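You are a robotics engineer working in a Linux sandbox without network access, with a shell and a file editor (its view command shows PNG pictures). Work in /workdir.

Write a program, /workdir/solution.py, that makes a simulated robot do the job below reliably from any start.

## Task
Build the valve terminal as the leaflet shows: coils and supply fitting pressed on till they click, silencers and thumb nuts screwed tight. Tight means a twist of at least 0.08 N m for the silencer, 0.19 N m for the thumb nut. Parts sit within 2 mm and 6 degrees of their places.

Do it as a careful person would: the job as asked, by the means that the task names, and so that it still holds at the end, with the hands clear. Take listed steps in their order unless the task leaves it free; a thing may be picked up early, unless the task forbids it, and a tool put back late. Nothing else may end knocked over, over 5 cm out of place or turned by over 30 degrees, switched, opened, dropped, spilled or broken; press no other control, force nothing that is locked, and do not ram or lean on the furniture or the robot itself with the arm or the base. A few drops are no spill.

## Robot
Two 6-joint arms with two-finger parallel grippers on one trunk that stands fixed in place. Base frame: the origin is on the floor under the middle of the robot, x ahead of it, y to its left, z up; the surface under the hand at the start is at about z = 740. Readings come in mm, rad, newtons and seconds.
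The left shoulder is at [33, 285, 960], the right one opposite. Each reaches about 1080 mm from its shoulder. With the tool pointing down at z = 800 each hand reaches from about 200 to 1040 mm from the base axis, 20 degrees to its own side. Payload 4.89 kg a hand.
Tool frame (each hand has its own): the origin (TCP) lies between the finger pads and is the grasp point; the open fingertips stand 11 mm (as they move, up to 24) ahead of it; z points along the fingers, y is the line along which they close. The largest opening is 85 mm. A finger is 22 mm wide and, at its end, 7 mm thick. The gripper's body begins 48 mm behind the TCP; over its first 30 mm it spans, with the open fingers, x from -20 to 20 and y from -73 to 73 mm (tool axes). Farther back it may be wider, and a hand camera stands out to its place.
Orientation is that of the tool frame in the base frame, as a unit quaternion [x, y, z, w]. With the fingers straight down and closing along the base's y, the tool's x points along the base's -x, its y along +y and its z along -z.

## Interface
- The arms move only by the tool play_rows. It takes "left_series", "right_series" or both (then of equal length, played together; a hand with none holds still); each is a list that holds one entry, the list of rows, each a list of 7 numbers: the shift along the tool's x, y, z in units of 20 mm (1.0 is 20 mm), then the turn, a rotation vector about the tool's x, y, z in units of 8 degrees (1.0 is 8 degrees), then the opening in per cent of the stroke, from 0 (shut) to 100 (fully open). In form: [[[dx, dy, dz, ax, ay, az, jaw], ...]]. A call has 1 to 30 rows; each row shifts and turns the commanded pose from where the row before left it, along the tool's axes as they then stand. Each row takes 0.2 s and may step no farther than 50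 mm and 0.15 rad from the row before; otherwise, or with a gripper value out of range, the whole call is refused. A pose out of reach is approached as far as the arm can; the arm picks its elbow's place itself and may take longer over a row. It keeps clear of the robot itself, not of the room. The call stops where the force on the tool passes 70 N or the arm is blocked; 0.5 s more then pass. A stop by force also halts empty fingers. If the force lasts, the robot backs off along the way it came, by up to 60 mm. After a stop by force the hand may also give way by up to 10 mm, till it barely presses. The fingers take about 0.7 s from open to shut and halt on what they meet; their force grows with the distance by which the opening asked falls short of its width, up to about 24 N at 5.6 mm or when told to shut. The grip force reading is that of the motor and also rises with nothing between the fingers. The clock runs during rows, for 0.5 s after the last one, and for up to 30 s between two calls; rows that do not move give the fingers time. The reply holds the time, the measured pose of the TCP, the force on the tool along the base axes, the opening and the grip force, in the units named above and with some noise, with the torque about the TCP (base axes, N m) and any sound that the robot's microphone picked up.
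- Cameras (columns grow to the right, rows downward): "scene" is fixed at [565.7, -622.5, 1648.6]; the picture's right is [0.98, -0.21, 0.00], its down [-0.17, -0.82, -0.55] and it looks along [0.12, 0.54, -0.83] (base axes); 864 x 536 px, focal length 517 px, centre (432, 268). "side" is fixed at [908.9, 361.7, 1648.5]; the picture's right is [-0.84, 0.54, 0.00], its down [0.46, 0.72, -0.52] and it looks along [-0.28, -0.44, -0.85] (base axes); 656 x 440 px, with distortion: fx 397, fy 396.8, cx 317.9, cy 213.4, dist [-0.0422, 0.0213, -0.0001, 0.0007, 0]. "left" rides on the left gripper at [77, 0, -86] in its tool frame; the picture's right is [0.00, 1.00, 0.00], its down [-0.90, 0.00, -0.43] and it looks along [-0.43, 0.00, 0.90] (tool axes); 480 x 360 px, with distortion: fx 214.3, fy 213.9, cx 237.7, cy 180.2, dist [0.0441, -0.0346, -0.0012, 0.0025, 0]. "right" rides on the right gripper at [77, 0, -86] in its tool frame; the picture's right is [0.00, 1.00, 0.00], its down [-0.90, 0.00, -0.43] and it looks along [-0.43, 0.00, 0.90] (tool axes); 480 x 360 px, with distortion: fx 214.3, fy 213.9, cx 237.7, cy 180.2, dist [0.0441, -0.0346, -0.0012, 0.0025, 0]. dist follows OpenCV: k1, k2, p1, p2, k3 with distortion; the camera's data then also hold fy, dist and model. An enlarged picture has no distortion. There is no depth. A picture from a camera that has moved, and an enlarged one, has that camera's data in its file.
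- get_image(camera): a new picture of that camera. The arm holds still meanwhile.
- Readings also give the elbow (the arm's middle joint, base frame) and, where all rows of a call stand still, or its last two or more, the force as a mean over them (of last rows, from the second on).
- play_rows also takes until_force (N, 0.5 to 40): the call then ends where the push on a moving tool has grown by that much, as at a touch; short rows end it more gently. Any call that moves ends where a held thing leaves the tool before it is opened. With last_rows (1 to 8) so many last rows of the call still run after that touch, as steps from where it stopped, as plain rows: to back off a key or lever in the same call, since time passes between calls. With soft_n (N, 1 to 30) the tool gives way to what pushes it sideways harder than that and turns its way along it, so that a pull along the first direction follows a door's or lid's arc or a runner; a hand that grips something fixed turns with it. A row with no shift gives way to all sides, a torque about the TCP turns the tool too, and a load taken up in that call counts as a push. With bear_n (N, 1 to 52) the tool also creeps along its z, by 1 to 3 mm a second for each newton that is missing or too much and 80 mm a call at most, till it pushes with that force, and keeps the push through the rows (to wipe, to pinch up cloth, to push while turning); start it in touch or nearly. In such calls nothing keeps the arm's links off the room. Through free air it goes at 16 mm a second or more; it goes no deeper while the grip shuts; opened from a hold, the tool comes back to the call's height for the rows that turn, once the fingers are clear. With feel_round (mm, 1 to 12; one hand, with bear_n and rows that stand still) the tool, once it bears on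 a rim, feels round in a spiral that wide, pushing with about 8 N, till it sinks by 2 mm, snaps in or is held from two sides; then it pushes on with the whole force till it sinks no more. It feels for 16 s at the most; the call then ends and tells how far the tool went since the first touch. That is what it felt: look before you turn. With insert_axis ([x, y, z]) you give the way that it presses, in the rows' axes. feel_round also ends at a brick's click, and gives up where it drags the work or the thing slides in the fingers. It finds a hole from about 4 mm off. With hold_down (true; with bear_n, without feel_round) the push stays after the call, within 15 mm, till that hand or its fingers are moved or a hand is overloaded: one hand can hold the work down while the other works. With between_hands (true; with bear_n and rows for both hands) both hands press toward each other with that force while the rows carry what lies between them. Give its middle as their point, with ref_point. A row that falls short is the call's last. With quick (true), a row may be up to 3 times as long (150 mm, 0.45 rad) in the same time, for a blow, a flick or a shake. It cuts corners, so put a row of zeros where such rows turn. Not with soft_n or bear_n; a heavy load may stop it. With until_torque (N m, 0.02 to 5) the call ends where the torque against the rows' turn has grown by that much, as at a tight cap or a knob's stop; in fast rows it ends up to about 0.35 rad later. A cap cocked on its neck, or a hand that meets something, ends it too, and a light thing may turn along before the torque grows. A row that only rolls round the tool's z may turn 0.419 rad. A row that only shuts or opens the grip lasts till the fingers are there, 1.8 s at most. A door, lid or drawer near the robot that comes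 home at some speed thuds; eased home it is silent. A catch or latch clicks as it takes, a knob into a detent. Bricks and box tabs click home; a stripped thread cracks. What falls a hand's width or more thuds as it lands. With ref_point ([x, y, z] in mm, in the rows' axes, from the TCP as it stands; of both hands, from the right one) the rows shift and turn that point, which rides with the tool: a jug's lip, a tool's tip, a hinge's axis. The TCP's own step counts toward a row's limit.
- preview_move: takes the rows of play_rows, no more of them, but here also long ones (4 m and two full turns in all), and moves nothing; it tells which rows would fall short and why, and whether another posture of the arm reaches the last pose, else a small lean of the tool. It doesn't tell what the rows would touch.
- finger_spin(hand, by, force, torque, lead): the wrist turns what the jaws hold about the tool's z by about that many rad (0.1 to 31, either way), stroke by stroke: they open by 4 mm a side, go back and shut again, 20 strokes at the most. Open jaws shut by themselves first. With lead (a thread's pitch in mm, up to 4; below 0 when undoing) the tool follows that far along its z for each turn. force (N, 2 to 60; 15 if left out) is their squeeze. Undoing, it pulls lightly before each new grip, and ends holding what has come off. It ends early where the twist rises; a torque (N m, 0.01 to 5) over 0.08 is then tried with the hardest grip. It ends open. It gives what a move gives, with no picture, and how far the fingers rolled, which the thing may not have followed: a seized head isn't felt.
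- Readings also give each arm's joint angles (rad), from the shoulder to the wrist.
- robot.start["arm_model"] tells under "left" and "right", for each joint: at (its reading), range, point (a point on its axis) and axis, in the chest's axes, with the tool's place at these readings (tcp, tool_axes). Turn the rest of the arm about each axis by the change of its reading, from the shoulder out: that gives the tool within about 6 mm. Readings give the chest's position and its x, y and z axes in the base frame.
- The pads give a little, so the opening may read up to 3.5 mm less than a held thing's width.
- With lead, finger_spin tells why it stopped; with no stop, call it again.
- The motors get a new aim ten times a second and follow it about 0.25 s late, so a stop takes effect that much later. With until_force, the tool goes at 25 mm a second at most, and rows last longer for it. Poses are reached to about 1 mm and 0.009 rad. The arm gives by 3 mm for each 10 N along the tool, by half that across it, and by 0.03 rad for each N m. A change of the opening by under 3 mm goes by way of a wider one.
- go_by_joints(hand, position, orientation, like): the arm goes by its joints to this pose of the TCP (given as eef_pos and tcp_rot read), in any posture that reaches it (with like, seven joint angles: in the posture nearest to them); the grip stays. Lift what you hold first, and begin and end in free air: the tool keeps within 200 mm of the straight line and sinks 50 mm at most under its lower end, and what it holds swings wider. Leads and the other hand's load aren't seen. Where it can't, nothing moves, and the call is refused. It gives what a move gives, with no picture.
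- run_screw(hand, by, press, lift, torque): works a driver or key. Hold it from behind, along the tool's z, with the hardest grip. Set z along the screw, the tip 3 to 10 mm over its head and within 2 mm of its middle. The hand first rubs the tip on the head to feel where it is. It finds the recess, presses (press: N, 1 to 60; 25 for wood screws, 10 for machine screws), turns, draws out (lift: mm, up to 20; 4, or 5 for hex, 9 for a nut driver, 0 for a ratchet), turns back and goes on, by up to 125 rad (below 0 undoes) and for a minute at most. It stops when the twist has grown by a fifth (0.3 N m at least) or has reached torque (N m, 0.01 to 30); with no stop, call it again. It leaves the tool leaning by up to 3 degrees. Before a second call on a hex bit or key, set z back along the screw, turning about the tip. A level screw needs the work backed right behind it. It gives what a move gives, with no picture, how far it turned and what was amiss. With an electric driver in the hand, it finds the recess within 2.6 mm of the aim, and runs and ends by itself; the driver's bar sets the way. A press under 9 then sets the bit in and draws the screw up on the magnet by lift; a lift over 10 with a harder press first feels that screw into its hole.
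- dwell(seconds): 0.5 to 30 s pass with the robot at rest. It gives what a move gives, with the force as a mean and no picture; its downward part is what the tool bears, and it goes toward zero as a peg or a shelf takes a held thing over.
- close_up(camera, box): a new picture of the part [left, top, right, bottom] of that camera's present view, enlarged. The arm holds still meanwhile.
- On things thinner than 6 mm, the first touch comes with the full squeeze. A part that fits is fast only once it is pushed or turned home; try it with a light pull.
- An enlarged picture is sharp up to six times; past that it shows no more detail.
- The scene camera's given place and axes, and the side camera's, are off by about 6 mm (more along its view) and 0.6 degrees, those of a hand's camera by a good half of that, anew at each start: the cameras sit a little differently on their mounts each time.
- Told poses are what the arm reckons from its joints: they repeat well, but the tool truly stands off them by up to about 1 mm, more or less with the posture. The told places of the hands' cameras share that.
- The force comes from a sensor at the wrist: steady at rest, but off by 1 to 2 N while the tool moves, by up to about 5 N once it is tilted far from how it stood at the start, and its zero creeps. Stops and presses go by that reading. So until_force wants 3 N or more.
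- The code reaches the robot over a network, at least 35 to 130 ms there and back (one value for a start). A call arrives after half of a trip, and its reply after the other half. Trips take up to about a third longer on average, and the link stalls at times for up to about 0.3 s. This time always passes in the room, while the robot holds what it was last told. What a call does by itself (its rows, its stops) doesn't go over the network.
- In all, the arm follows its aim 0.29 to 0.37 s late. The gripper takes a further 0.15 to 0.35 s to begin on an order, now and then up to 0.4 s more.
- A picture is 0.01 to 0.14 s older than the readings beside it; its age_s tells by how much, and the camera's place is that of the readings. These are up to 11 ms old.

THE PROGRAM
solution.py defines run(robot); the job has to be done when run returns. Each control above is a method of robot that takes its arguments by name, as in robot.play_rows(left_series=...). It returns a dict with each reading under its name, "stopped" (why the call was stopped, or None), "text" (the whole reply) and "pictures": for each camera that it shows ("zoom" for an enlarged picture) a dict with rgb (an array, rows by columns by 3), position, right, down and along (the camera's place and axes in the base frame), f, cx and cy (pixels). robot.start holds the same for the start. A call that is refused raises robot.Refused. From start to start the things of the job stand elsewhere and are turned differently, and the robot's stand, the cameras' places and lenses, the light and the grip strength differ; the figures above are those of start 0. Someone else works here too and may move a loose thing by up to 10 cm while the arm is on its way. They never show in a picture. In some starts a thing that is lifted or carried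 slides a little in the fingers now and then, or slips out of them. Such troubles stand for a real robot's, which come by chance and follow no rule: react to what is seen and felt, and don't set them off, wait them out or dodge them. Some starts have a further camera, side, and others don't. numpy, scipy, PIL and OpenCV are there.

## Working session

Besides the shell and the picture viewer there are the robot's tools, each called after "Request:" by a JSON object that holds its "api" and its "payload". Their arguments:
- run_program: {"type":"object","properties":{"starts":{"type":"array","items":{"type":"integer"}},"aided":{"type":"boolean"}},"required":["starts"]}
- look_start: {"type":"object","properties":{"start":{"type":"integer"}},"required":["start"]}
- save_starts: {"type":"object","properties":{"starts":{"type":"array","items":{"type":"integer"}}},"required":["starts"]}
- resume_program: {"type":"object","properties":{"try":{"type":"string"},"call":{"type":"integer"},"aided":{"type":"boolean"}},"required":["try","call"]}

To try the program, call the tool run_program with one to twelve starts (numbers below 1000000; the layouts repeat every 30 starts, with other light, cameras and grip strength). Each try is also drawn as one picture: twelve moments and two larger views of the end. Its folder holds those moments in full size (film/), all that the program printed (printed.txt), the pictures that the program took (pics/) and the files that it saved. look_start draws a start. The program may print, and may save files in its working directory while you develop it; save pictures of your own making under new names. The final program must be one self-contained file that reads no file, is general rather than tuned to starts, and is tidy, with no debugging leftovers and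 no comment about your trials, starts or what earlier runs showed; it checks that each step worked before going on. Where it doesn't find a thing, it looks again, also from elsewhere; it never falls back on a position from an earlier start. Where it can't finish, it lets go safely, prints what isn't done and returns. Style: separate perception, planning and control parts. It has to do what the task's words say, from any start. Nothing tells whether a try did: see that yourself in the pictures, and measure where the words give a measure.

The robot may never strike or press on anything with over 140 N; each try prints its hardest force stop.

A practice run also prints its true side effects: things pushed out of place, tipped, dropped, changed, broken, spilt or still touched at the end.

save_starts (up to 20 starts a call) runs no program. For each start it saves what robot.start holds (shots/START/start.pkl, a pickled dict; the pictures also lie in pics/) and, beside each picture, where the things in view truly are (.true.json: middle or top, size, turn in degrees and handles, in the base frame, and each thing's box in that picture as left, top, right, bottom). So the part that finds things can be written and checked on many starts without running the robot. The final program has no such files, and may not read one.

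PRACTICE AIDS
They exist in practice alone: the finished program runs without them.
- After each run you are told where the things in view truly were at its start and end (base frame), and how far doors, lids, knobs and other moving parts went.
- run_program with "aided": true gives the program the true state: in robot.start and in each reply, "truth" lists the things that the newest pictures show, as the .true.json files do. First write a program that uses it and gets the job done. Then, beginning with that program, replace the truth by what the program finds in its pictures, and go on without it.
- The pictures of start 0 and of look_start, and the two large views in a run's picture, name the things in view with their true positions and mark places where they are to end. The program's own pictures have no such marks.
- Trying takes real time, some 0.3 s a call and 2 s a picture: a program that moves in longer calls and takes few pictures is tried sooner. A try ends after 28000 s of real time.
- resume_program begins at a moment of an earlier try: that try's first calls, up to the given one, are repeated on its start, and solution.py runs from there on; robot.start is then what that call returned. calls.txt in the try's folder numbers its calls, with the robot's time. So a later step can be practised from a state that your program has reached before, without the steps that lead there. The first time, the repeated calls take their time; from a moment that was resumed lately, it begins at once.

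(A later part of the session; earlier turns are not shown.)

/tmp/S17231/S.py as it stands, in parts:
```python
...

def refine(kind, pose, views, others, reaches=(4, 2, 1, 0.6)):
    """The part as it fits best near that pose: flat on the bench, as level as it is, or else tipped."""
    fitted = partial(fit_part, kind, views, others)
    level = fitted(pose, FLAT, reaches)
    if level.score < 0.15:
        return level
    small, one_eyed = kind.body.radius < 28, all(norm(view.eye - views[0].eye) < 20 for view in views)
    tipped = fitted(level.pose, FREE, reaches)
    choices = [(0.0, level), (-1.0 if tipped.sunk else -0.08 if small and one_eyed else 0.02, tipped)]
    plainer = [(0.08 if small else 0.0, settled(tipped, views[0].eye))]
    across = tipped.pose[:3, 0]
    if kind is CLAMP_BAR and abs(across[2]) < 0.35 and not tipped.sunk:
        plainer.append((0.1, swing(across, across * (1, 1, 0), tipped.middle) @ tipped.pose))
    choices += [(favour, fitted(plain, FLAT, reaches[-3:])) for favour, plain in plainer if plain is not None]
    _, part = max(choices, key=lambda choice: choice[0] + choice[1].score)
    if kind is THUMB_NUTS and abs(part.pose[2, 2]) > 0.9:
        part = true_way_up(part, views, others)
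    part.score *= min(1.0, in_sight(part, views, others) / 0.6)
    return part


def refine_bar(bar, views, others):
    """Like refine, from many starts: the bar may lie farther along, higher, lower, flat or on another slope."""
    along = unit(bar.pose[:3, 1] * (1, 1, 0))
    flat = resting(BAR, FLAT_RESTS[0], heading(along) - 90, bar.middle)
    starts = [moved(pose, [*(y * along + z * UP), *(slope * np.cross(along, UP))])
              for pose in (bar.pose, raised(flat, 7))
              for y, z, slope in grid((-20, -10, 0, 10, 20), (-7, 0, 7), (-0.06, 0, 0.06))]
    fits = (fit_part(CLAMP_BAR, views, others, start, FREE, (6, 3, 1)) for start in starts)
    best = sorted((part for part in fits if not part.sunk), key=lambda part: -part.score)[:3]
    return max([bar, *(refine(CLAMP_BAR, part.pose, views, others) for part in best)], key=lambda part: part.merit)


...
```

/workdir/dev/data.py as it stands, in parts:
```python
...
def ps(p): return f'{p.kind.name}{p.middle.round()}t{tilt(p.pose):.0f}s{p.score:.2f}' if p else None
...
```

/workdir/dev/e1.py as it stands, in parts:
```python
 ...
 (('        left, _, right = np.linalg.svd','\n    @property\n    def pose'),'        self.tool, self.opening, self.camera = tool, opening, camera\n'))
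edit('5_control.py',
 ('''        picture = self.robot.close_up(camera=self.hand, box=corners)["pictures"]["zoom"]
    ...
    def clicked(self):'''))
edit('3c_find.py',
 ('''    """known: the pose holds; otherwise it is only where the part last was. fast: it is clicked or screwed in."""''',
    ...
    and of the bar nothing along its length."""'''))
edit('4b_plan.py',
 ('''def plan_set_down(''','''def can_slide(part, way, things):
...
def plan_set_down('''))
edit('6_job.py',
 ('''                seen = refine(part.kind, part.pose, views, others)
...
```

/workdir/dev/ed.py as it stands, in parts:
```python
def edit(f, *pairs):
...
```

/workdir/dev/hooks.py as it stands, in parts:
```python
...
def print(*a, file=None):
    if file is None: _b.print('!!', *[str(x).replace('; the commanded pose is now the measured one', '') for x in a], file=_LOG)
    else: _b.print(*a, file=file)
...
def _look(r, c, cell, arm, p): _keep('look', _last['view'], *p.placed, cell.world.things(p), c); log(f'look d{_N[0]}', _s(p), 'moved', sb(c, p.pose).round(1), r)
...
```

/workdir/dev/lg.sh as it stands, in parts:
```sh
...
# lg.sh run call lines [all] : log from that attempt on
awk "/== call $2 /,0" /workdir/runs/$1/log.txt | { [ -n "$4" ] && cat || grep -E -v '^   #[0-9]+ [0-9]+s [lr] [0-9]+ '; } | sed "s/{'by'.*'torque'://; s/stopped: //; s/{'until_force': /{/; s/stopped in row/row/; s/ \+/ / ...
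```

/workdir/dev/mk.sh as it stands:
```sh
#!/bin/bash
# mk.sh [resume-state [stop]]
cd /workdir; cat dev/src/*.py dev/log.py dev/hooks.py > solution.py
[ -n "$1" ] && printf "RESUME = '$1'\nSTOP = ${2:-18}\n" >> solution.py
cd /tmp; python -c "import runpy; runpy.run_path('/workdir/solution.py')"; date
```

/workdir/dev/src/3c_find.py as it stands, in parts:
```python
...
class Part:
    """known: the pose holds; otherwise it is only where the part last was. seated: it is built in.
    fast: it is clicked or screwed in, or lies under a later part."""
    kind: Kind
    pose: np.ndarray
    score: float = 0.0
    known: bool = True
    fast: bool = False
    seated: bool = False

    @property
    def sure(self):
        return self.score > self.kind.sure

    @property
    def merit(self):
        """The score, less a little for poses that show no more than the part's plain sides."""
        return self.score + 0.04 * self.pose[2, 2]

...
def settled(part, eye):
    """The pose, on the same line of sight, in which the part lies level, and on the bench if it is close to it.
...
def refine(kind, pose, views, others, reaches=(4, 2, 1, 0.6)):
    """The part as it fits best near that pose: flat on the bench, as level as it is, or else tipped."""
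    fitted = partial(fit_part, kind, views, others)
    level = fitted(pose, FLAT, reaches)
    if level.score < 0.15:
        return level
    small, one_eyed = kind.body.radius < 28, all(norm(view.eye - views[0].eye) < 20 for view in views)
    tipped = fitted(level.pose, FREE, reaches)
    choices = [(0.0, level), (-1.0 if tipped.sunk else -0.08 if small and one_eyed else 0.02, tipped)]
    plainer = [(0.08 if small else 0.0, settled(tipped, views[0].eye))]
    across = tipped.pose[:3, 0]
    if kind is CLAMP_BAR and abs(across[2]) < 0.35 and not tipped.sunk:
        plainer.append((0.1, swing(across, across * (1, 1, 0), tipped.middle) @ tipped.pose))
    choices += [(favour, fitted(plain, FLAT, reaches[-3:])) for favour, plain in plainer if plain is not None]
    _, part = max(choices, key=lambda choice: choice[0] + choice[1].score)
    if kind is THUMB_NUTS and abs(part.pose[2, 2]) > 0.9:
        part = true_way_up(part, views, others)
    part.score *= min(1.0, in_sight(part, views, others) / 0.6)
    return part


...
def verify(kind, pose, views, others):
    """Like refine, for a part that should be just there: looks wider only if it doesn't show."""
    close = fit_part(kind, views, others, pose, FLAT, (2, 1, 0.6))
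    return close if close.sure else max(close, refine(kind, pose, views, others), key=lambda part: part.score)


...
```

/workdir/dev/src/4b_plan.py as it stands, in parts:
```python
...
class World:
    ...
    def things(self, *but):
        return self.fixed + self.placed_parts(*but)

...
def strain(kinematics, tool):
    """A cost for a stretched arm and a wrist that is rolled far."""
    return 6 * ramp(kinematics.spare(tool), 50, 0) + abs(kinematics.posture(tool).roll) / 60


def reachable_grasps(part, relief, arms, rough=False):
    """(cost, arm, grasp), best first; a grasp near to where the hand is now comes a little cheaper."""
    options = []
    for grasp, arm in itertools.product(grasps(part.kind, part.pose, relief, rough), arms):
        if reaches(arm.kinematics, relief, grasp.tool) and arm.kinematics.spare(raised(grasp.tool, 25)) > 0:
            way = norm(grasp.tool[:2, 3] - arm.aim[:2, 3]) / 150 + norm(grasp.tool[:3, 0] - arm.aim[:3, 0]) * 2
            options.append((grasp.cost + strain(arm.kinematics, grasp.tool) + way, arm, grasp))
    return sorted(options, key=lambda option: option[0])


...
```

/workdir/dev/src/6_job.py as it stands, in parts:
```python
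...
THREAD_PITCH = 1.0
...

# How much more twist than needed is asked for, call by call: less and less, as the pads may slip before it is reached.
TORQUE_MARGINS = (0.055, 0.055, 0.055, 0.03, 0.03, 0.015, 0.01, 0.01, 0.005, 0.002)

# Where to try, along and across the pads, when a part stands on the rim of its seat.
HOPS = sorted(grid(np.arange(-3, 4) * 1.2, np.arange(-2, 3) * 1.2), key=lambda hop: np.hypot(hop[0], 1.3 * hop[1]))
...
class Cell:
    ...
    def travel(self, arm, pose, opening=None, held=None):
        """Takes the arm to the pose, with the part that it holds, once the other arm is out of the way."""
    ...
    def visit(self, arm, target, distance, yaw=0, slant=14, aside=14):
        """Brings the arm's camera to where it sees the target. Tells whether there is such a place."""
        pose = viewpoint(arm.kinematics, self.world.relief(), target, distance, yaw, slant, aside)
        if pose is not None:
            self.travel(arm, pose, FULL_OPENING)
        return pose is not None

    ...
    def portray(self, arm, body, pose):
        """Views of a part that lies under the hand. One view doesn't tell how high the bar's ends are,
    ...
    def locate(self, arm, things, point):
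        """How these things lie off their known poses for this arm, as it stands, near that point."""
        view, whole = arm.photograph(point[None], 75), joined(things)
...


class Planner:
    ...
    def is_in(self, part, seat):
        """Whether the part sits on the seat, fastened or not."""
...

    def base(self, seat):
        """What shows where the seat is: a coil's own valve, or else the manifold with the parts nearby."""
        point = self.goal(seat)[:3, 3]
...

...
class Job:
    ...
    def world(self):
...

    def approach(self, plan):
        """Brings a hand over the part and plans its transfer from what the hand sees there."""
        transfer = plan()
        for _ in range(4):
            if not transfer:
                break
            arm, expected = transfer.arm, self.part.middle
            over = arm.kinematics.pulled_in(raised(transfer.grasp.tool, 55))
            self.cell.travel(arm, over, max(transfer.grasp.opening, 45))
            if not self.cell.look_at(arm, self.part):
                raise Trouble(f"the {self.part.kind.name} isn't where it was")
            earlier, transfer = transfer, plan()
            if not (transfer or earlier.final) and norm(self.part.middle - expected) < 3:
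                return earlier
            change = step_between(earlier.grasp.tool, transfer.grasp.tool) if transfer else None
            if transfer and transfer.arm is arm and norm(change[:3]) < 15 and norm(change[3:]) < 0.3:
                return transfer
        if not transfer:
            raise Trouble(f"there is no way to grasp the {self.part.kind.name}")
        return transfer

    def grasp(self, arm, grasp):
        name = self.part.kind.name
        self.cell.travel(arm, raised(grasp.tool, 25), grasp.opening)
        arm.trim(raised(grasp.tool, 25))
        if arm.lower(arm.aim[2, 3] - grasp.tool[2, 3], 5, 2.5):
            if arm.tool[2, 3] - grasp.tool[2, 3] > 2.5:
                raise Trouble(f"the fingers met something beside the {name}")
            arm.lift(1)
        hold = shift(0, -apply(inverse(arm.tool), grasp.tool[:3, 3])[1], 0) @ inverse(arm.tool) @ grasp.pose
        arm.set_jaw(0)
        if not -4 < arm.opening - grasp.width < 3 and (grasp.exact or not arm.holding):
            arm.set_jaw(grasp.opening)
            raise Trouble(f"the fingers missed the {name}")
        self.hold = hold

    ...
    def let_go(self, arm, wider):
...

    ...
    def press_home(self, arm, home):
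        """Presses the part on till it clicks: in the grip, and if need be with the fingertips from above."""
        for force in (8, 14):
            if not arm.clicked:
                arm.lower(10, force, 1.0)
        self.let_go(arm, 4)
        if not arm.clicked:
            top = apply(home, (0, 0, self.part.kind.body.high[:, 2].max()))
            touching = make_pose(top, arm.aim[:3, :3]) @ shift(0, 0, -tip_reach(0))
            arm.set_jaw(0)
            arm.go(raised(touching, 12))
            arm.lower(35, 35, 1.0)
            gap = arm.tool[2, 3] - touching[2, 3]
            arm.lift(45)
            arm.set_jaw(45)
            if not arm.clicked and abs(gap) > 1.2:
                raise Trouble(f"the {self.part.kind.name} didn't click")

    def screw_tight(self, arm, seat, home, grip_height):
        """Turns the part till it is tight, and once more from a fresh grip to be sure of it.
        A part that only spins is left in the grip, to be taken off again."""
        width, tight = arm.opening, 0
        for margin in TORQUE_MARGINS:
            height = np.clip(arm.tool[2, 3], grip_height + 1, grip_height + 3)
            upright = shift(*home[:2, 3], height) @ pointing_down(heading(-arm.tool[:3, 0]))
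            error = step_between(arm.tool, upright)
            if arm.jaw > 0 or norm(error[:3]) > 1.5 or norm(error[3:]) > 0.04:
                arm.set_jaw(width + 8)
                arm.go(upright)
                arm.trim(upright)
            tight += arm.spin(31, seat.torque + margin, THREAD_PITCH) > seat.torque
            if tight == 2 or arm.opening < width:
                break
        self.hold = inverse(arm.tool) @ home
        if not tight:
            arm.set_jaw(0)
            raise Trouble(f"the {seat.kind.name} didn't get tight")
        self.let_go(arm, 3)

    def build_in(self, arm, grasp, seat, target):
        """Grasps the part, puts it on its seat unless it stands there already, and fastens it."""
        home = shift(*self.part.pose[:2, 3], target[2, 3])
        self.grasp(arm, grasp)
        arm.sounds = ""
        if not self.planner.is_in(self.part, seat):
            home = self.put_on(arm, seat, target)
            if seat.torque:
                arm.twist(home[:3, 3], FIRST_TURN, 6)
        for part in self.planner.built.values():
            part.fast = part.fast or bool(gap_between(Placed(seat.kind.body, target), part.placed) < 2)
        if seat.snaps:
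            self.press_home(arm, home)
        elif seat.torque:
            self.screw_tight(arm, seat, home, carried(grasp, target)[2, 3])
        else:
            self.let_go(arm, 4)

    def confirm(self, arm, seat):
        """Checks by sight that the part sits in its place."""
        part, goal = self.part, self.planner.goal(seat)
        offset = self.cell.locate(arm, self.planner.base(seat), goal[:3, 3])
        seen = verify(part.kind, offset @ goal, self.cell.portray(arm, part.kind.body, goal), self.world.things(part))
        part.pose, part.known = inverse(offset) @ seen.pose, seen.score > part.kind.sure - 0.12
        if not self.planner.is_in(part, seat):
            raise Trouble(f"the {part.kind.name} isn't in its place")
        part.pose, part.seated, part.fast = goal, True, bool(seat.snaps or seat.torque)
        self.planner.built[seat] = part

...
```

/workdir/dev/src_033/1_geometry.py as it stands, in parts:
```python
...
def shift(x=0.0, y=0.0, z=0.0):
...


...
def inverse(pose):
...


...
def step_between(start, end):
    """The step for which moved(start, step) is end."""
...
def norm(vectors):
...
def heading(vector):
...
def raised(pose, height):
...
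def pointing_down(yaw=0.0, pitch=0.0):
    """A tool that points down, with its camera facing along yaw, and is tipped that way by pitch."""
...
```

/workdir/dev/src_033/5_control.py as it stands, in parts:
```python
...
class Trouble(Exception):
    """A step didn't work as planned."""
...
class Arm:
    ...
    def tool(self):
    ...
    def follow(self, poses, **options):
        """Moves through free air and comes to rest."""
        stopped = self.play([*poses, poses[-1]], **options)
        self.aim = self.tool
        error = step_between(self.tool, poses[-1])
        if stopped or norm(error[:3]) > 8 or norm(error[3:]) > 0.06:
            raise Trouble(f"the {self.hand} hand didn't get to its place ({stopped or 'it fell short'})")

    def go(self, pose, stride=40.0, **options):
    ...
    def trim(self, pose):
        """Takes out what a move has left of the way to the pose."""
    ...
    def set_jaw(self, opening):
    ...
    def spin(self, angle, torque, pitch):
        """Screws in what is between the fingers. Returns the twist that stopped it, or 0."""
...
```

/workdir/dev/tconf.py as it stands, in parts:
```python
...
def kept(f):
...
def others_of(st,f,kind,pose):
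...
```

View /workdir/v/a.png

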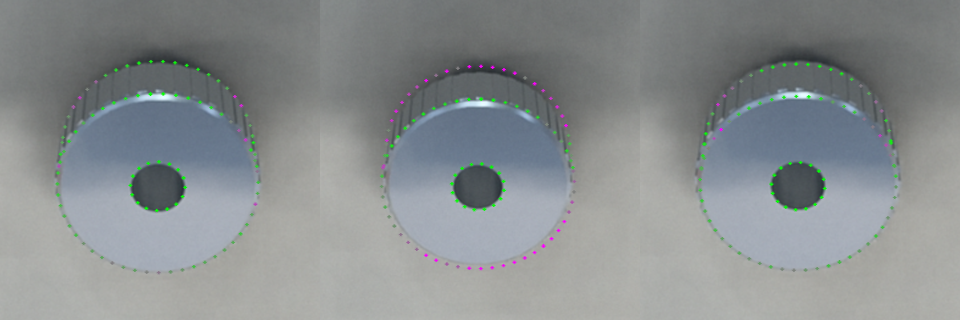

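```bash
cd /workdir/dev; sed -n 34,51p ../runs/037_start222/log.txt | sed "s/ \+/ /g" | cut -c1-170;  awk '/== call 123 /,0' ../runs/037_start222/log.txt | sed "s/stopped: //; s/{'until_force': /{/; s/stopped in row/row/; s/ \+/ /g" | cut -c1-170 | sed -n 8,75p; grep -n "calibrated" ../runs/037_start222/log.txt
```

```text
 #60 140s r 4 [ 957.9 -132.8 814.6] F [-0.2 0.7 -0.5] Tz 0.0 w 28.0 
 #61 142s r 5 {'until_force': 8} [ 958.1 -132.8 802.7] F [-0.3 0.8 -0.6] Tz -0.04 w 28.0 
 #62 145s r 11 {'until_force': 5} [ 957.9 -132.7 777.7] F [-0.5 0.3 -0.6] Tz -0.02 w 28.0 
 #63 147s r 1 [ 957.9 -132.8 777.7] F [-0.2 0.6 -0.6] Tz -0.02 w 14.0 
 #64 149s r 4 {'until_force': 25} [ 957.8 -132.5 807.8] F [-0.3 1.1 -1.3] Tz -0.06 w 14.0 
 #65 153s r 14 [801. 180.9 867.5] F [-0.4 0.6 -0.6] Tz -0.02 w 14.0 
 #66 156s r 14 {'until_force': 8} [801. 181. 819.3] F [-0.1 1.3 -0.2] Tz -0.03 w 13.6 
hold d2 [-0.3 0.2 -0. -0. -0. 1.3] True 0.58
base d3 [0.4 0. 0.2 0. 0. 0.1] 0.88
 #69 159s r 3 [801.3 180.1 810.8] F [-0.7 0.8 -0.4] Tz -0.04 w 13.6 
 #70 160s r 2 [800.3 180.1 811.7] F [-0.3 1.3 -0.8] Tz -0.06 w 13.6 
 #71 162s r 11 {'until_force': 4} [800.7 180.2 802. ] F [0.9 1.8 0.7] Tz -0.03 w 13.6 stopped in row 9: FORCE
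in supply fitting True [0.1 0. 0.5] calls 3
 #72 165s r 11 {'until_force': 8} [800.9 180.4 801. ] F [0.9 1.4 0.5] Tz -0.01 w 13.6 heard: snap / stopped in row 10: FORCE
 #73 166s r 1 [800.2 180.3 801. ] F [-0.1 1.5 -0.6] Tz -0.05 w 17.6 
 #74 168s r 5 [801.1 180.4 850.8] F [-0.1 0.8 -1.3] Tz -0.04 w 17.6 
base d4 [ 0.5 -0.3 0.1 -0.1 0. -0. ] 0.87
confirm d5 supply fitting [-3.9 -2.1 4.9 0.1 0. 25.7] 0.54
 #129 303s l 1 [806.1 183.2 794.9] F [ 2.8 -0.5 -0.1] Tz -0.02 w 13.6 
 #130 306s l 4 {25} [805. 183.8 825.4] F [-0.1 -0.1 -0.7] Tz -0.03 w 13.6 heard: pop
 #131 310s l 19 [805.4 182.5 852.9] F [ 0.7 0.4 -0.4] Tz -0.01 w 13.6 
 #132 313s l 10 {8} [804.5 182.9 818.1] F [ 0.2 0.2 -0.2] Tz 0.0 w 13.6 
hold d12 [-0.7 0.1 -0. -0. -0. -0.6] True 0.59
base d13 [-0.1 -1.5 -0.6 -0.2 0.1 -0.1] 0.77
 #135 315s l 3 [804.9 181.8 809.8] F [ 0.5 0.1 -0.4] Tz 0.01 w 13.6 
 #136 316s l 2 [804.1 181.8 809.6] F [ 0.6 0.2 -0.3] Tz -0.02 w 13.6 
 #137 319s l 11 {4} [804.1 181.7 801.9] F [1.3 0.3 0.3] Tz -0.01 w 13.6 row 9: FORCE
in supply fitting True [-0.3 -0.1 2.6] calls 3
 #138 321s l 11 {8} [804.2 181.6 801.9] F [1.3 0.5 0.8] Tz -0.02 w 13.6 row 7: FORCE
 #139 324s l 11 {14} [805.1 181.4 801.1] F [1.2 0.2 1.2] Tz 0.0 w 13.6 row 11: FORCE
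 #140 325s l 1 [803.7 182. 801.1] F [ 1. 0.1 -0.5] Tz -0.02 w 17.6 
 #141 327s l 5 [804.2 182.2 851.1] F [ 0.3 -0.2 -0.8] Tz -0.02 w 17.6 
 #142 328s l 1 [804.1 182.2 851.1] F [ 0.4 -0.1 -1. ] Tz -0.03 w 0.0 
 #143 329s l 2 [804.9 181.4 824.5] F [0.6 0.3 0.2] Tz 0.0 w 0.0 
 #144 336s l 30 {35} [805.4 181. 805.5] F [-4. 2. 20.4] Tz -0.03 w 0.0 
 #145 338s l 6 {35} [806.3 181.4 805.3] F [-5.8 1.8 31.3] Tz -0.05 w 0.0 
 #146 340s l 5 [805.1 181.2 833.6] F [ 0.9 -0.1 -0.7] Tz 0.0 w 0.0 
 #147 342s l 1 [805. 181.2 833.6] F [ 0.6 0. -0.6] Tz 0.0 w 45.2 
!! Trouble: the supply fitting didn't click
 #148 344s l 5 {25} [804.9 181.3 873.6] F [ 0.6 -0.1 -0.8] Tz -0.03 w 45.2 
 #149 347s l 6 [812.9 172.8 926.2] F [ 0.7 0.7 -0.5] Tz -0.02 w 85.3 
 #151 351s l 18 [812.9 190.6 925.9] F [ 0.6 -0.2 -0.6] Tz -0.03 w 85.3 
review d14 [805. 181.] 2 1s GONE supply fitting
== call 152 built 0 sim 351s real 452s cpu 56s
 #153 357s l 18 [813.1 172. 926. ] F [ 0.7 0.2 -0.6] Tz -0.02 w 85.3 
 #155 362s l 18 [812.6 189.3 926.3] F [ 0.4 0.1 -0.2] Tz -0.02 w 85.3 
review d15 [806. 181.] 2 1s
stray supply fitting[820. 174. 777.]t88s0.72 2s
 #157 368s l 5 [819.2 174. 850.6] F [0.9 0.4 0. ] Tz 0.0 w 45.2 
look d16 supply fitting[820. 174. 777.]t88s0.72 moved [0. 0. 0. 0. 0. 0.] False
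!! Trouble: the supply fitting isn't where it was
 #159 371s l 5 {25} [819.3 174. 890.6] F [ 0.5 0.4 -1.2] Tz -0.03 w 45.2 
 #160 377s l 20 [827.3 164.7 926.3] F [ 0.6 0.3 -0.7] Tz -0.02 w 85.3 
 #162 382s l 18 [827.2 182.6 926.1] F [ 0.9 -0.1 -0.5] Tz -0.02 w 85.3 
review d17 [820. 174.] 2 1s
stray supply fitting[846. 156. 774.]t79s0.69 3s
== call 163 built 0 sim 382s real 484s cpu 65s
 #164 391s l 6 [846.4 156.5 848.3] F [ 0.6 0.3 -0.2] Tz -0.02 w 45.2 
look d18 supply fitting[844. 156. 778.]t90s0.58 moved [-2.1 0.8 6.7 1.4 13.7 -1.7] True
pick supply fitting left relay to [930. 219. 747.] tilt 90 w 26 36.0 lean 0 cost 8 
 #166 394s l 4 [844.4 156.1 858.4] F [ 0.8 0.2 -0.7] Tz -0.01 w 36.4 
 #167 397s l 11 {8} [843.7 155.8 822.1] F [0.5 0.5 0.2] Tz -0.01 w 36.4 
 #168 400s l 10 {5} [843.7 156.3 797.1] F [ 0.5 0.5 -0.1] Tz -0.01 w 36.4 
 #169 401s l 1 [844. 156. 797.3] F [ 0.8 -0.2 0. ] Tz -0.01 w 26.0 
 #170 403s l 4 {25} [843.9 155.9 827. ] F [ 0.4 0.5 -1.1] Tz -0.01 w 26.0 
 #171 408s l 16 [923.8 208. 853.1] F [0. 0. 0.] Tz -0.02 w 26.0 
 #172 412s l 20 {8} [923.5 208. 781.5] F [ 0.5 0.2 -0.2] Tz -0.02 w 26.0 
hold d19 [ 0.6 0.3 0. -0. 0. -1.1] True 0.47
 #174 414s l 2 [923.6 208.4 780.4] F [0.3 0.1 0. ] Tz 0.0 w 26.0 
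 #175 417s l 17 {4} [923.8 208.2 767.1] F [1. 0.7 1.1] Tz -0.01 w 26.0 row 12: FORCE
 #176 419s l 1 [923.8 208.2 767.1] F [ 0.8 0.5 -0.2] Tz 0.0 w 34.0 
 #177 420s l 5 [924. 208.1 816.9] F [ 0.4 0.2 -0.8] Tz -0.03 w 34.0 
== call 177 built 0 sim 420s real 521s cpu 69s
 #178 427s l 17 [917.4 197.9 822.1] F [ 0.9 0.7 -0.2] Tz 0.06 w 45.2 
look d20 supply fitting[922. 208. 747.]t90s0.80 moved [-2.1 0. -1.1 0.4 -0.2 -1. ] True
pick supply fitting left relay to [924. 208. 740.] tilt 0 w 14 28.0 lean 30 cost 13 
 #180 431s l 4 [915. 198.4 815. ] F [0.9 0.1 0. ] Tz 0.09 w 28.0 
 #181 433s l 8 {8} [916. 197.4 790.6] F [0.7 0.5 0.7] Tz 0.04 w 28.0 
 #182 434s l 2 [915.5 198.6 791.6] F [0.4 0.3 0.6] Tz 0.02 w 28.0 
 #183 436s l 2 [915.3 198.9 790.8] F [0.4 0.5 0.7] Tz 0.02 w 28.0 
 #184 437s l 2 [915.9 197.7 790.7] F [0.2 1. 0.3] Tz 0.0 w 28.0 
 #185 440s l 10 {5} [915.9 197.7 766.6] F [0.3 0.8 0.8] Tz 0.01 w 28.0 
 #186 441s l 1 [915.9 197.7 766.6] F [0.1 0.9 0.8] Tz 0.01 w 13.6 
 #187 443s l 4 {25} [915.8 197.7 796.4] F [ 0.7 0.3 -0.4] Tz 0.03 w 13.6 
 #188 448s l 21 [924.3 227.8 828.3] F [-0.1 0. -2.2] Tz -0.03 w 13.6 
 #189 452s l 14 {8} [923.4 227.4 780. ] F [ 0.6 -0.1 -2.1] Tz -0.12 w 13.6 
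9:calibrated right [820.98  45.82 764.14] [-0.04 -0.71  3.3  -0.25 -0.34  0.14] 0.88
23:calibrated left [820.82  44.75 762.67] [-3.99  0.58  0.78 -0.1   0.1   0.12] 0.86
```

```bash
cd /workdir/dev; cp -r src src_037; head -30 src/1_geometry.py; cat > e.py <<'E'
from ed import edit
edit('3c_find.py',
('''    fast: it is clicked or screwed in, or lies under a later part."""''',
 '''    fast: it is clicked or screwed in, or lies under a later part. tried: the tool's poses in grasps so far."""'''),
('''    seated: bool = False
''','''    seated: bool = False
    tried: tuple = ()
'''),
('''    plainer = [(0.08 if small else 0.0, settled(tipped, views[0].eye))]
''','''    better = level if small and level.score > tipped.score else tipped
    plainer = [(0.08 if small else 0.0, settled(better, views[0].eye))]
'''))
edit('4b_plan.py',
('''    """(cost, arm, grasp), best first; a grasp near to where the hand is now comes a little cheaper."""''',
 '''    """(cost, arm, grasp), best first. A grasp near to where the hand is now comes a little cheaper,
    and one that has been tried before comes much dearer."""'''),
('''            options.append((grasp.cost + strain(arm.kinematics, grasp.tool) + way, arm, grasp))
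''','''            repeats = sum(is_near(tool, grasp.tool, 4, 0.12) for tool in part.tried)
            options.append((grasp.cost + strain(arm.kinematics, grasp.tool) + way + 12 * repeats, arm, grasp))
'''))
edit('6_job.py',
(('# How much more twist than needed','# Where to try, along'),
'''# How much more twist than needed is asked for, call by call, to run a thread down and then to tighten it.
# It gets less and less, as the pads may slip before it is reached.
RUN_DOWN_MARGINS = (0.01,) * 7 + (0.005, 0.002)
TIGHTENING_MARGINS = (0.055, 0.03, 0.03, 0.015, 0.01, 0.005)

'''),
('''            change = step_between(earlier.grasp.tool, transfer.grasp.tool) if transfer else None
            if transfer and transfer.arm is arm and norm(change[:3]) < 15 and norm(change[3:]) < 0.3:
''','''            if transfer and transfer.arm is arm and is_near(earlier.grasp.tool, transfer.grasp.tool, 15, 0.3):
'''),
('''        name = self.part.kind.name
        self.cell.travel(arm, raised(grasp.tool, 25), grasp.opening)
''','''        name = self.part.kind.name
        self.part.tried += (grasp.tool,)
        self.cell.travel(arm, raised(grasp.tool, 25), grasp.opening)
'''),
('abs(gap) > 1.2:','not -3.5 < gap < 1.2:'),
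(('    def screw_tight(','    def build_in('),
'''    def screw_tight(self, arm, seat, home, grip_height):
        """Turns the part till it is tight, and then a little harder from a fresh grip to be sure of it.
        A part that only spins is left in the grip, to be taken off again."""
        def gets_tight(margin):
            height = np.clip(arm.tool[2, 3], grip_height + 1, grip_height + 3)
            upright = shift(*home[:2, 3], height) @ pointing_down(heading(-arm.tool[:3, 0]))
            if arm.jaw > 0 or not is_near(arm.tool, upright, 1.5, 0.04):
                arm.set_jaw(width + 8)
                arm.go(upright)
                arm.trim(upright)
            return arm.spin(31, seat.torque + margin, THREAD_PITCH) > seat.torque

        def any_gets_tight(margins):
            return any(gets_tight(margin) for margin in margins if arm.opening > width - 4)

        width = arm.opening
        tight = any_gets_tight(RUN_DOWN_MARGINS)
        if tight:
            any_gets_tight(TIGHTENING_MARGINS)
        self.hold = inverse(arm.tool) @ home
        if not tight:
            arm.set_jaw(0)
            raise Trouble(f"the {seat.kind.name} didn't get tight")
        self.let_go(arm, 3)

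'''),
(('    def confirm(','        part.pose, part.seated, part.fast = goal'),
'''    def shows_in(self, arm, seat):
        """Whether the hand, from where it is, sees the part on the seat."""
        part, goal = self.part, self.planner.goal(seat)
        offset = self.cell.locate(arm, self.planner.base(seat), goal[:3, 3])
        seen = verify(part.kind, offset @ goal, self.cell.portray(arm, part.kind.body, goal), self.world.things(part))
        part.pose, part.known = inverse(offset) @ seen.pose, seen.score > part.kind.sure - 0.12
        return self.planner.is_in(part, seat)

    def confirm(self, arm, seat):
        """Checks by sight that the part sits in its place; one that has been fastened, from other sides too."""
        part, goal, fastened = self.part, self.planner.goal(seat), bool(seat.snaps or seat.torque)
        from_aside = (self.cell.visit(arm, goal[:3, 3], 210, yaw) and self.shows_in(arm, seat) for yaw in (-50, 50, 0))
        if not (self.shows_in(arm, seat) or fastened and any(from_aside)):
            raise Trouble(f"the {part.kind.name} isn't in its place")
'''),
('goal, True, bool(seat.snaps or seat.torque)','goal, True, fastened'))
edit('5_control.py',
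('''        error = step_between(self.tool, poses[-1])
        if stopped or norm(error[:3]) > 8 or norm(error[3:]) > 0.06:
''','''        if stopped or not is_near(self.tool, poses[-1], 8, 0.06):
'''))
E
cat ed.py; grep -n "def step_between" -A14 src/1_geometry.py
```

```text
"""Builds the valve terminal with two arms and their hand cameras.

The file has six parts:
  GEOMETRY    poses as 4 x 4 matrices, in mm
  SHAPES      the parts, the bench and the gripper as boxes and cylinders
  PERCEPTION  finds those shapes in pictures by their edges and colours
  PLANNING    reach, clearance, grasps, regrasps and viewpoints
  CONTROL     moves of one arm, guarded by force
  JOB         the steps of the leaflet, each with its check
"""
import copy
import itertools
import re
from collections import Counter, namedtuple
from dataclasses import dataclass, field
from functools import cached_property, lru_cache, partial

import cv2
import numpy as np
from scipy.optimize import least_squares
from scipy.spatial.transform import Rotation

# ======================================================================
# GEOMETRY
# ======================================================================

UP = np.array([0.0, 0.0, 1.0])


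def shift(x=0.0, y=0.0, z=0.0):
def edit(f, *pairs):
    f = f if '/' in f else '/workdir/dev/src/' + f
    s=open(f).read()
    for a,b in pairs:
        if isinstance(a,tuple):
            i=s.index(a[0]); j=s.index(a[1],i) if a[1] else len(s); s=s[:i]+b+s[j:]
        else:
            assert s.count(a)==1,(f,a,s.count(a)); s=s.replace(a,b)
    open(f,'w').write(s)
64:def step_between(start, end):
65-    """The step for which moved(start, step) is end."""
66-    rotation = Rotation.from_matrix(end[:3, :3] @ start[:3, :3].T)
67-    return np.concatenate([end[:3, 3] - start[:3, 3], rotation.as_rotvec()])
68-
69-
70-def norm(vectors):
71-    return np.sqrt(np.sum(np.square(vectors), axis=-1))
72-
73-
74-def unit(vectors):
75-    return vectors / np.maximum(norm(vectors), 1e-12)[..., None]
76-
77-
78-def angle_between(a, b):
```

```bash
cd /workdir/dev; python - <<'E'
s=open('e.py').read()
s=s.replace('''        tight = any_gets_tight(RUN_DOWN_MARGINS)
        if tight:
            any_gets_tight(TIGHTENING_MARGINS)
''','''        tight = any_gets_tight(RUN_DOWN_MARGINS) and any_gets_tight(TIGHTENING_MARGINS)
''').replace("0.015, 0.01, 0.005)","0.015, 0.01, 0.005, 0.002)")
s+='''
edit('1_geometry.py',("def norm(vectors):",\'\'\'def is_near(a, b, distance, angle):
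    step = step_between(a, b)
    return norm(step[:3]) < distance and norm(step[3:]) < angle


def norm(vectors):\'\'\'))
'''
open('e.py','w').write(s)
E
python e.py; awk 'length>120' src/*.py; cat tsurv.py; cat > tlook.py <<'E'
from tconf import *
import S, sys
# compare old/new refine on saved looks of small parts
src=open('/workdir/dev/src_037/3c_find.py').read(); i=src.index('def refine('); j=src.index('def refine_bar')
ns=dict(vars(S)); exec(src[i:j],ns); old=ns['refine']
fs=sorted(glob.glob('/workdir/runs/03[347]_*/d*_look.pkl'))[int(sys.argv[1])::2]
n=0
for f in fs:
    v,k,pose,prior,st=kept(f)
    if k.body.radius>=28: continue
    O=others_of(st,f,k,pose); R=(6,4,2,1,.6)
    a,b=old(k,prior,[v],O,R),refine(k,prior,[v],O,R); n+=1
    if norm(a.middle-b.middle)>1 or abs(a.score-b.score)>.08: print(f[14:],ps(a),'->',ps(b),flush=True)
print(n)
E
export OMP_NUM_THREADS=1 OPENBLAS_NUM_THREADS=1; (timeout 550 python -u tlook.py 0 > a.txt 2>&1 &  timeout 550 python -u tlook.py 1 > b.txt 2>&1; wait); cat a.txt b.txt
```

```text
from data import *
import time
ALL=[SUPPLY_FITTING,*[SILENCERS]*2,*[SEAL_PLATES]*4,VALVES[BLUE],VALVES[BLUE],VALVES[RED],VALVES[GOLD],*[COILS]*4,CLAMP_BAR,*[THUMB_NUTS]*2]
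for pat in sys.argv[1:]:
  for f in sorted(glob.glob(f'/workdir/runs/{pat}/d000_views.pkl')):
    raw,st,_=pickle.load(open(f,'rb')); V=mkviews(raw); W,P=mkworld(st,sno(f)); t=time.time()
    F=find_parts(V,ALL,W.fixed,W.bench); miss=[]
    for T in truth(sno(f)%30):
        c=[norm(p.middle-T['centre']) for p in F if p.kind.name in T['name']]
        if not c or min(c)>5: miss.append((T['name'],T['centre'],c and round(float(min(c)))))
    print(f.split('/')[-2],len(F),f'{time.time()-t:.0f}s',*[ps(p) for p in F if p.score<p.kind.sure+.03 or (tilt(p.pose)>25 and p.kind is not SEAL_PLATES)],*(['MISS']+miss if miss else []),flush=True)
033_start201/d106_look.pkl thumb nut[ 632. -228.  746.]t0s0.70 -> thumb nut[ 632. -228.  747.]t0s0.75
034_start206/d039_look.pkl thumb nut[747.  69. 747.]t0s0.74 -> thumb nut[746.  70. 747.]t0s0.88
034_start228/d018_look.pkl silencer[ 741. -218.  749.]t90s0.56 -> silencer[ 742. -216.  748.]t90s0.64
037_start223/d120_look.pkl thumb nut[ 593. -240.  747.]t180s0.60 -> thumb nut[ 592. -240.  747.]t0s0.85
037_start226/d083_look.pkl thumb nut[671. -95. 751.]t0s0.70 -> thumb nut[673. -95. 747.]t0s0.68
037_start258/d016_look.pkl silencer[ 739. -215.  747.]t90s0.64 -> silencer[ 739. -213.  748.]t90s0.58
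037_start258/d101_look.pkl thumb nut[ 676. -328.  747.]t0s0.72 -> thumb nut[ 676. -328.  747.]t0s0.82
210
033_start194/d091_look.pkl thumb nut[738. -82. 755.]t0s0.65 -> thumb nut[743. -79. 747.]t0s0.71
033_start202/d092_look.pkl thumb nut[825.  71. 747.]t0s0.70 -> thumb nut[828.  69. 747.]t24s0.53
033_start203/d106_look.pkl thumb nut[ 828. -217.  745.]t15s0.48 -> thumb nut[ 825. -216.  747.]t0s0.66
034_start211/d086_look.pkl thumb nut[ 827. -121.  755.]t0s0.69 -> thumb nut[ 831. -121.  747.]t0s0.75
207
```

```bash
cd /workdir/dev; cat > e.py <<'E'
from ed import edit
edit('3c_find.py',
('''    better = level if small and level.score > tipped.score else tipped
    plainer = [(0.08 if small else 0.0, settled(better, views[0].eye))]
''','''    plainer = [(0.08 * small, settled(part, views[0].eye)) for part in ([tipped, level] if small else [tipped])]
'''))
E
python e.py; export OMP_NUM_THREADS=1 OPENBLAS_NUM_THREADS=1; (timeout 550 python -u tlook.py 0 > a.txt 2>&1 &  timeout 550 python -u tlook.py 1 > b.txt 2>&1; wait); cat a.txt b.txt
```

```text
033_start201/d106_look.pkl thumb nut[ 632. -228.  746.]t0s0.70 -> thumb nut[ 632. -228.  747.]t0s0.75
034_start206/d039_look.pkl thumb nut[747.  69. 747.]t0s0.74 -> thumb nut[746.  70. 747.]t0s0.88
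034_start228/d018_look.pkl silencer[ 741. -218.  749.]t90s0.56 -> silencer[ 742. -216.  748.]t90s0.64
037_start222/d011_look.pkl supply fitting[806. 183. 771.]t0s0.71 -> supply fitting[805. 181. 776.]t0s0.71
037_start222/d018_look.pkl supply fitting[844. 156. 778.]t90s0.58 -> supply fitting[846. 158. 774.]t90s0.59
037_start226/d083_look.pkl thumb nut[671. -95. 751.]t0s0.70 -> thumb nut[673. -95. 747.]t0s0.68
037_start258/d016_look.pkl silencer[ 739. -215.  747.]t90s0.64 -> silencer[ 739. -213.  748.]t90s0.58
037_start258/d101_look.pkl thumb nut[ 676. -328.  747.]t0s0.72 -> thumb nut[ 676. -328.  747.]t0s0.82
210
033_start194/d091_look.pkl thumb nut[738. -82. 755.]t0s0.65 -> thumb nut[743. -79. 747.]t0s0.71
033_start203/d106_look.pkl thumb nut[ 828. -217.  745.]t15s0.48 -> thumb nut[ 825. -216.  747.]t0s0.66
034_start211/d086_look.pkl thumb nut[ 827. -121.  755.]t0s0.69 -> thumb nut[ 831. -121.  747.]t0s0.75
037_start222/d009_look.pkl supply fitting[805. 182. 774.]t0s0.70 -> supply fitting[805. 181. 776.]t0s0.70
037_start224/d096_look.pkl thumb nut[ 857. -252.  747.]t24s0.78 -> thumb nut[ 857. -255.  747.]t0s0.87
207
```

```bash
cd /workdir/dev; export OMP_NUM_THREADS=1 OPENBLAS_NUM_THREADS=1; (timeout 570 python -u tsurv.py '037_*' > a.txt 2>&1 &  timeout 570 python -u tsurv.py '034_*' > b.txt 2>&1; wait); cat a.txt b.txt | cut -c1-220
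```

```text
037_start216 18 26s
037_start217 18 24s thumb nut[ 572. -325.  747.]t180s0.67 supply fitting[ 478. -217.  747.]t90s0.67
037_start218 18 13s MISS ('clamp bar', [562.0, 76.0, 751.0], 7)
037_start219 18 15s
037_start220 18 28s
037_start221 18 15s
037_start222 18 20s blue valve[916.  95. 760.]t0s0.62
037_start223 18 26s
037_start224 18 26s blue valve[774. 333. 760.]t1s0.62
037_start225 18 19s coil[875. -57. 754.]t95s0.76 MISS ('solenoid coil', [875.0, -65.0, 754.0], 8)
037_start226 18 13s MISS ('clamp bar', [591.0, 63.0, 743.0], 7)
037_start258 18 17s clamp bar[571. -81. 748.]t52s0.74 silencer[ 644. -174.  748.]t90s0.56
034_start205 18 28s
034_start206 18 32s supply fitting[743. -36. 747.]t90s0.71 MISS ('clamp bar', [680.0, 59.0, 754.0], 17)
034_start207 18 21s
034_start208 18 42s blue valve[725. 100. 760.]t0s0.62 MISS ('solenoid coil', [768.0, 82.0, 754.0], 9)
034_start209 18 16s blue valve[766. 230. 760.]t0s0.61
034_start210 18 16s
034_start211 18 26s coil[ 839. -282.  754.]t0s0.62
034_start212 18 15s thumb nut[ 677. -129.  747.]t180s0.66
034_start213 18 15s thumb nut[ 748. -307.  747.]t180s0.71
034_start214 18 42s blue valve[892. 372. 760.]t0s0.57
034_start215 18 24s
034_start228 18 40s silencer[ 647. -175.  748.]t90s0.54 clamp bar[572. -80. 748.]t54s0.67
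```

```bash
cd /workdir/dev; awk 'length>120' src/*.py; ./mk.sh
```

```text
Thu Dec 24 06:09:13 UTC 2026
```

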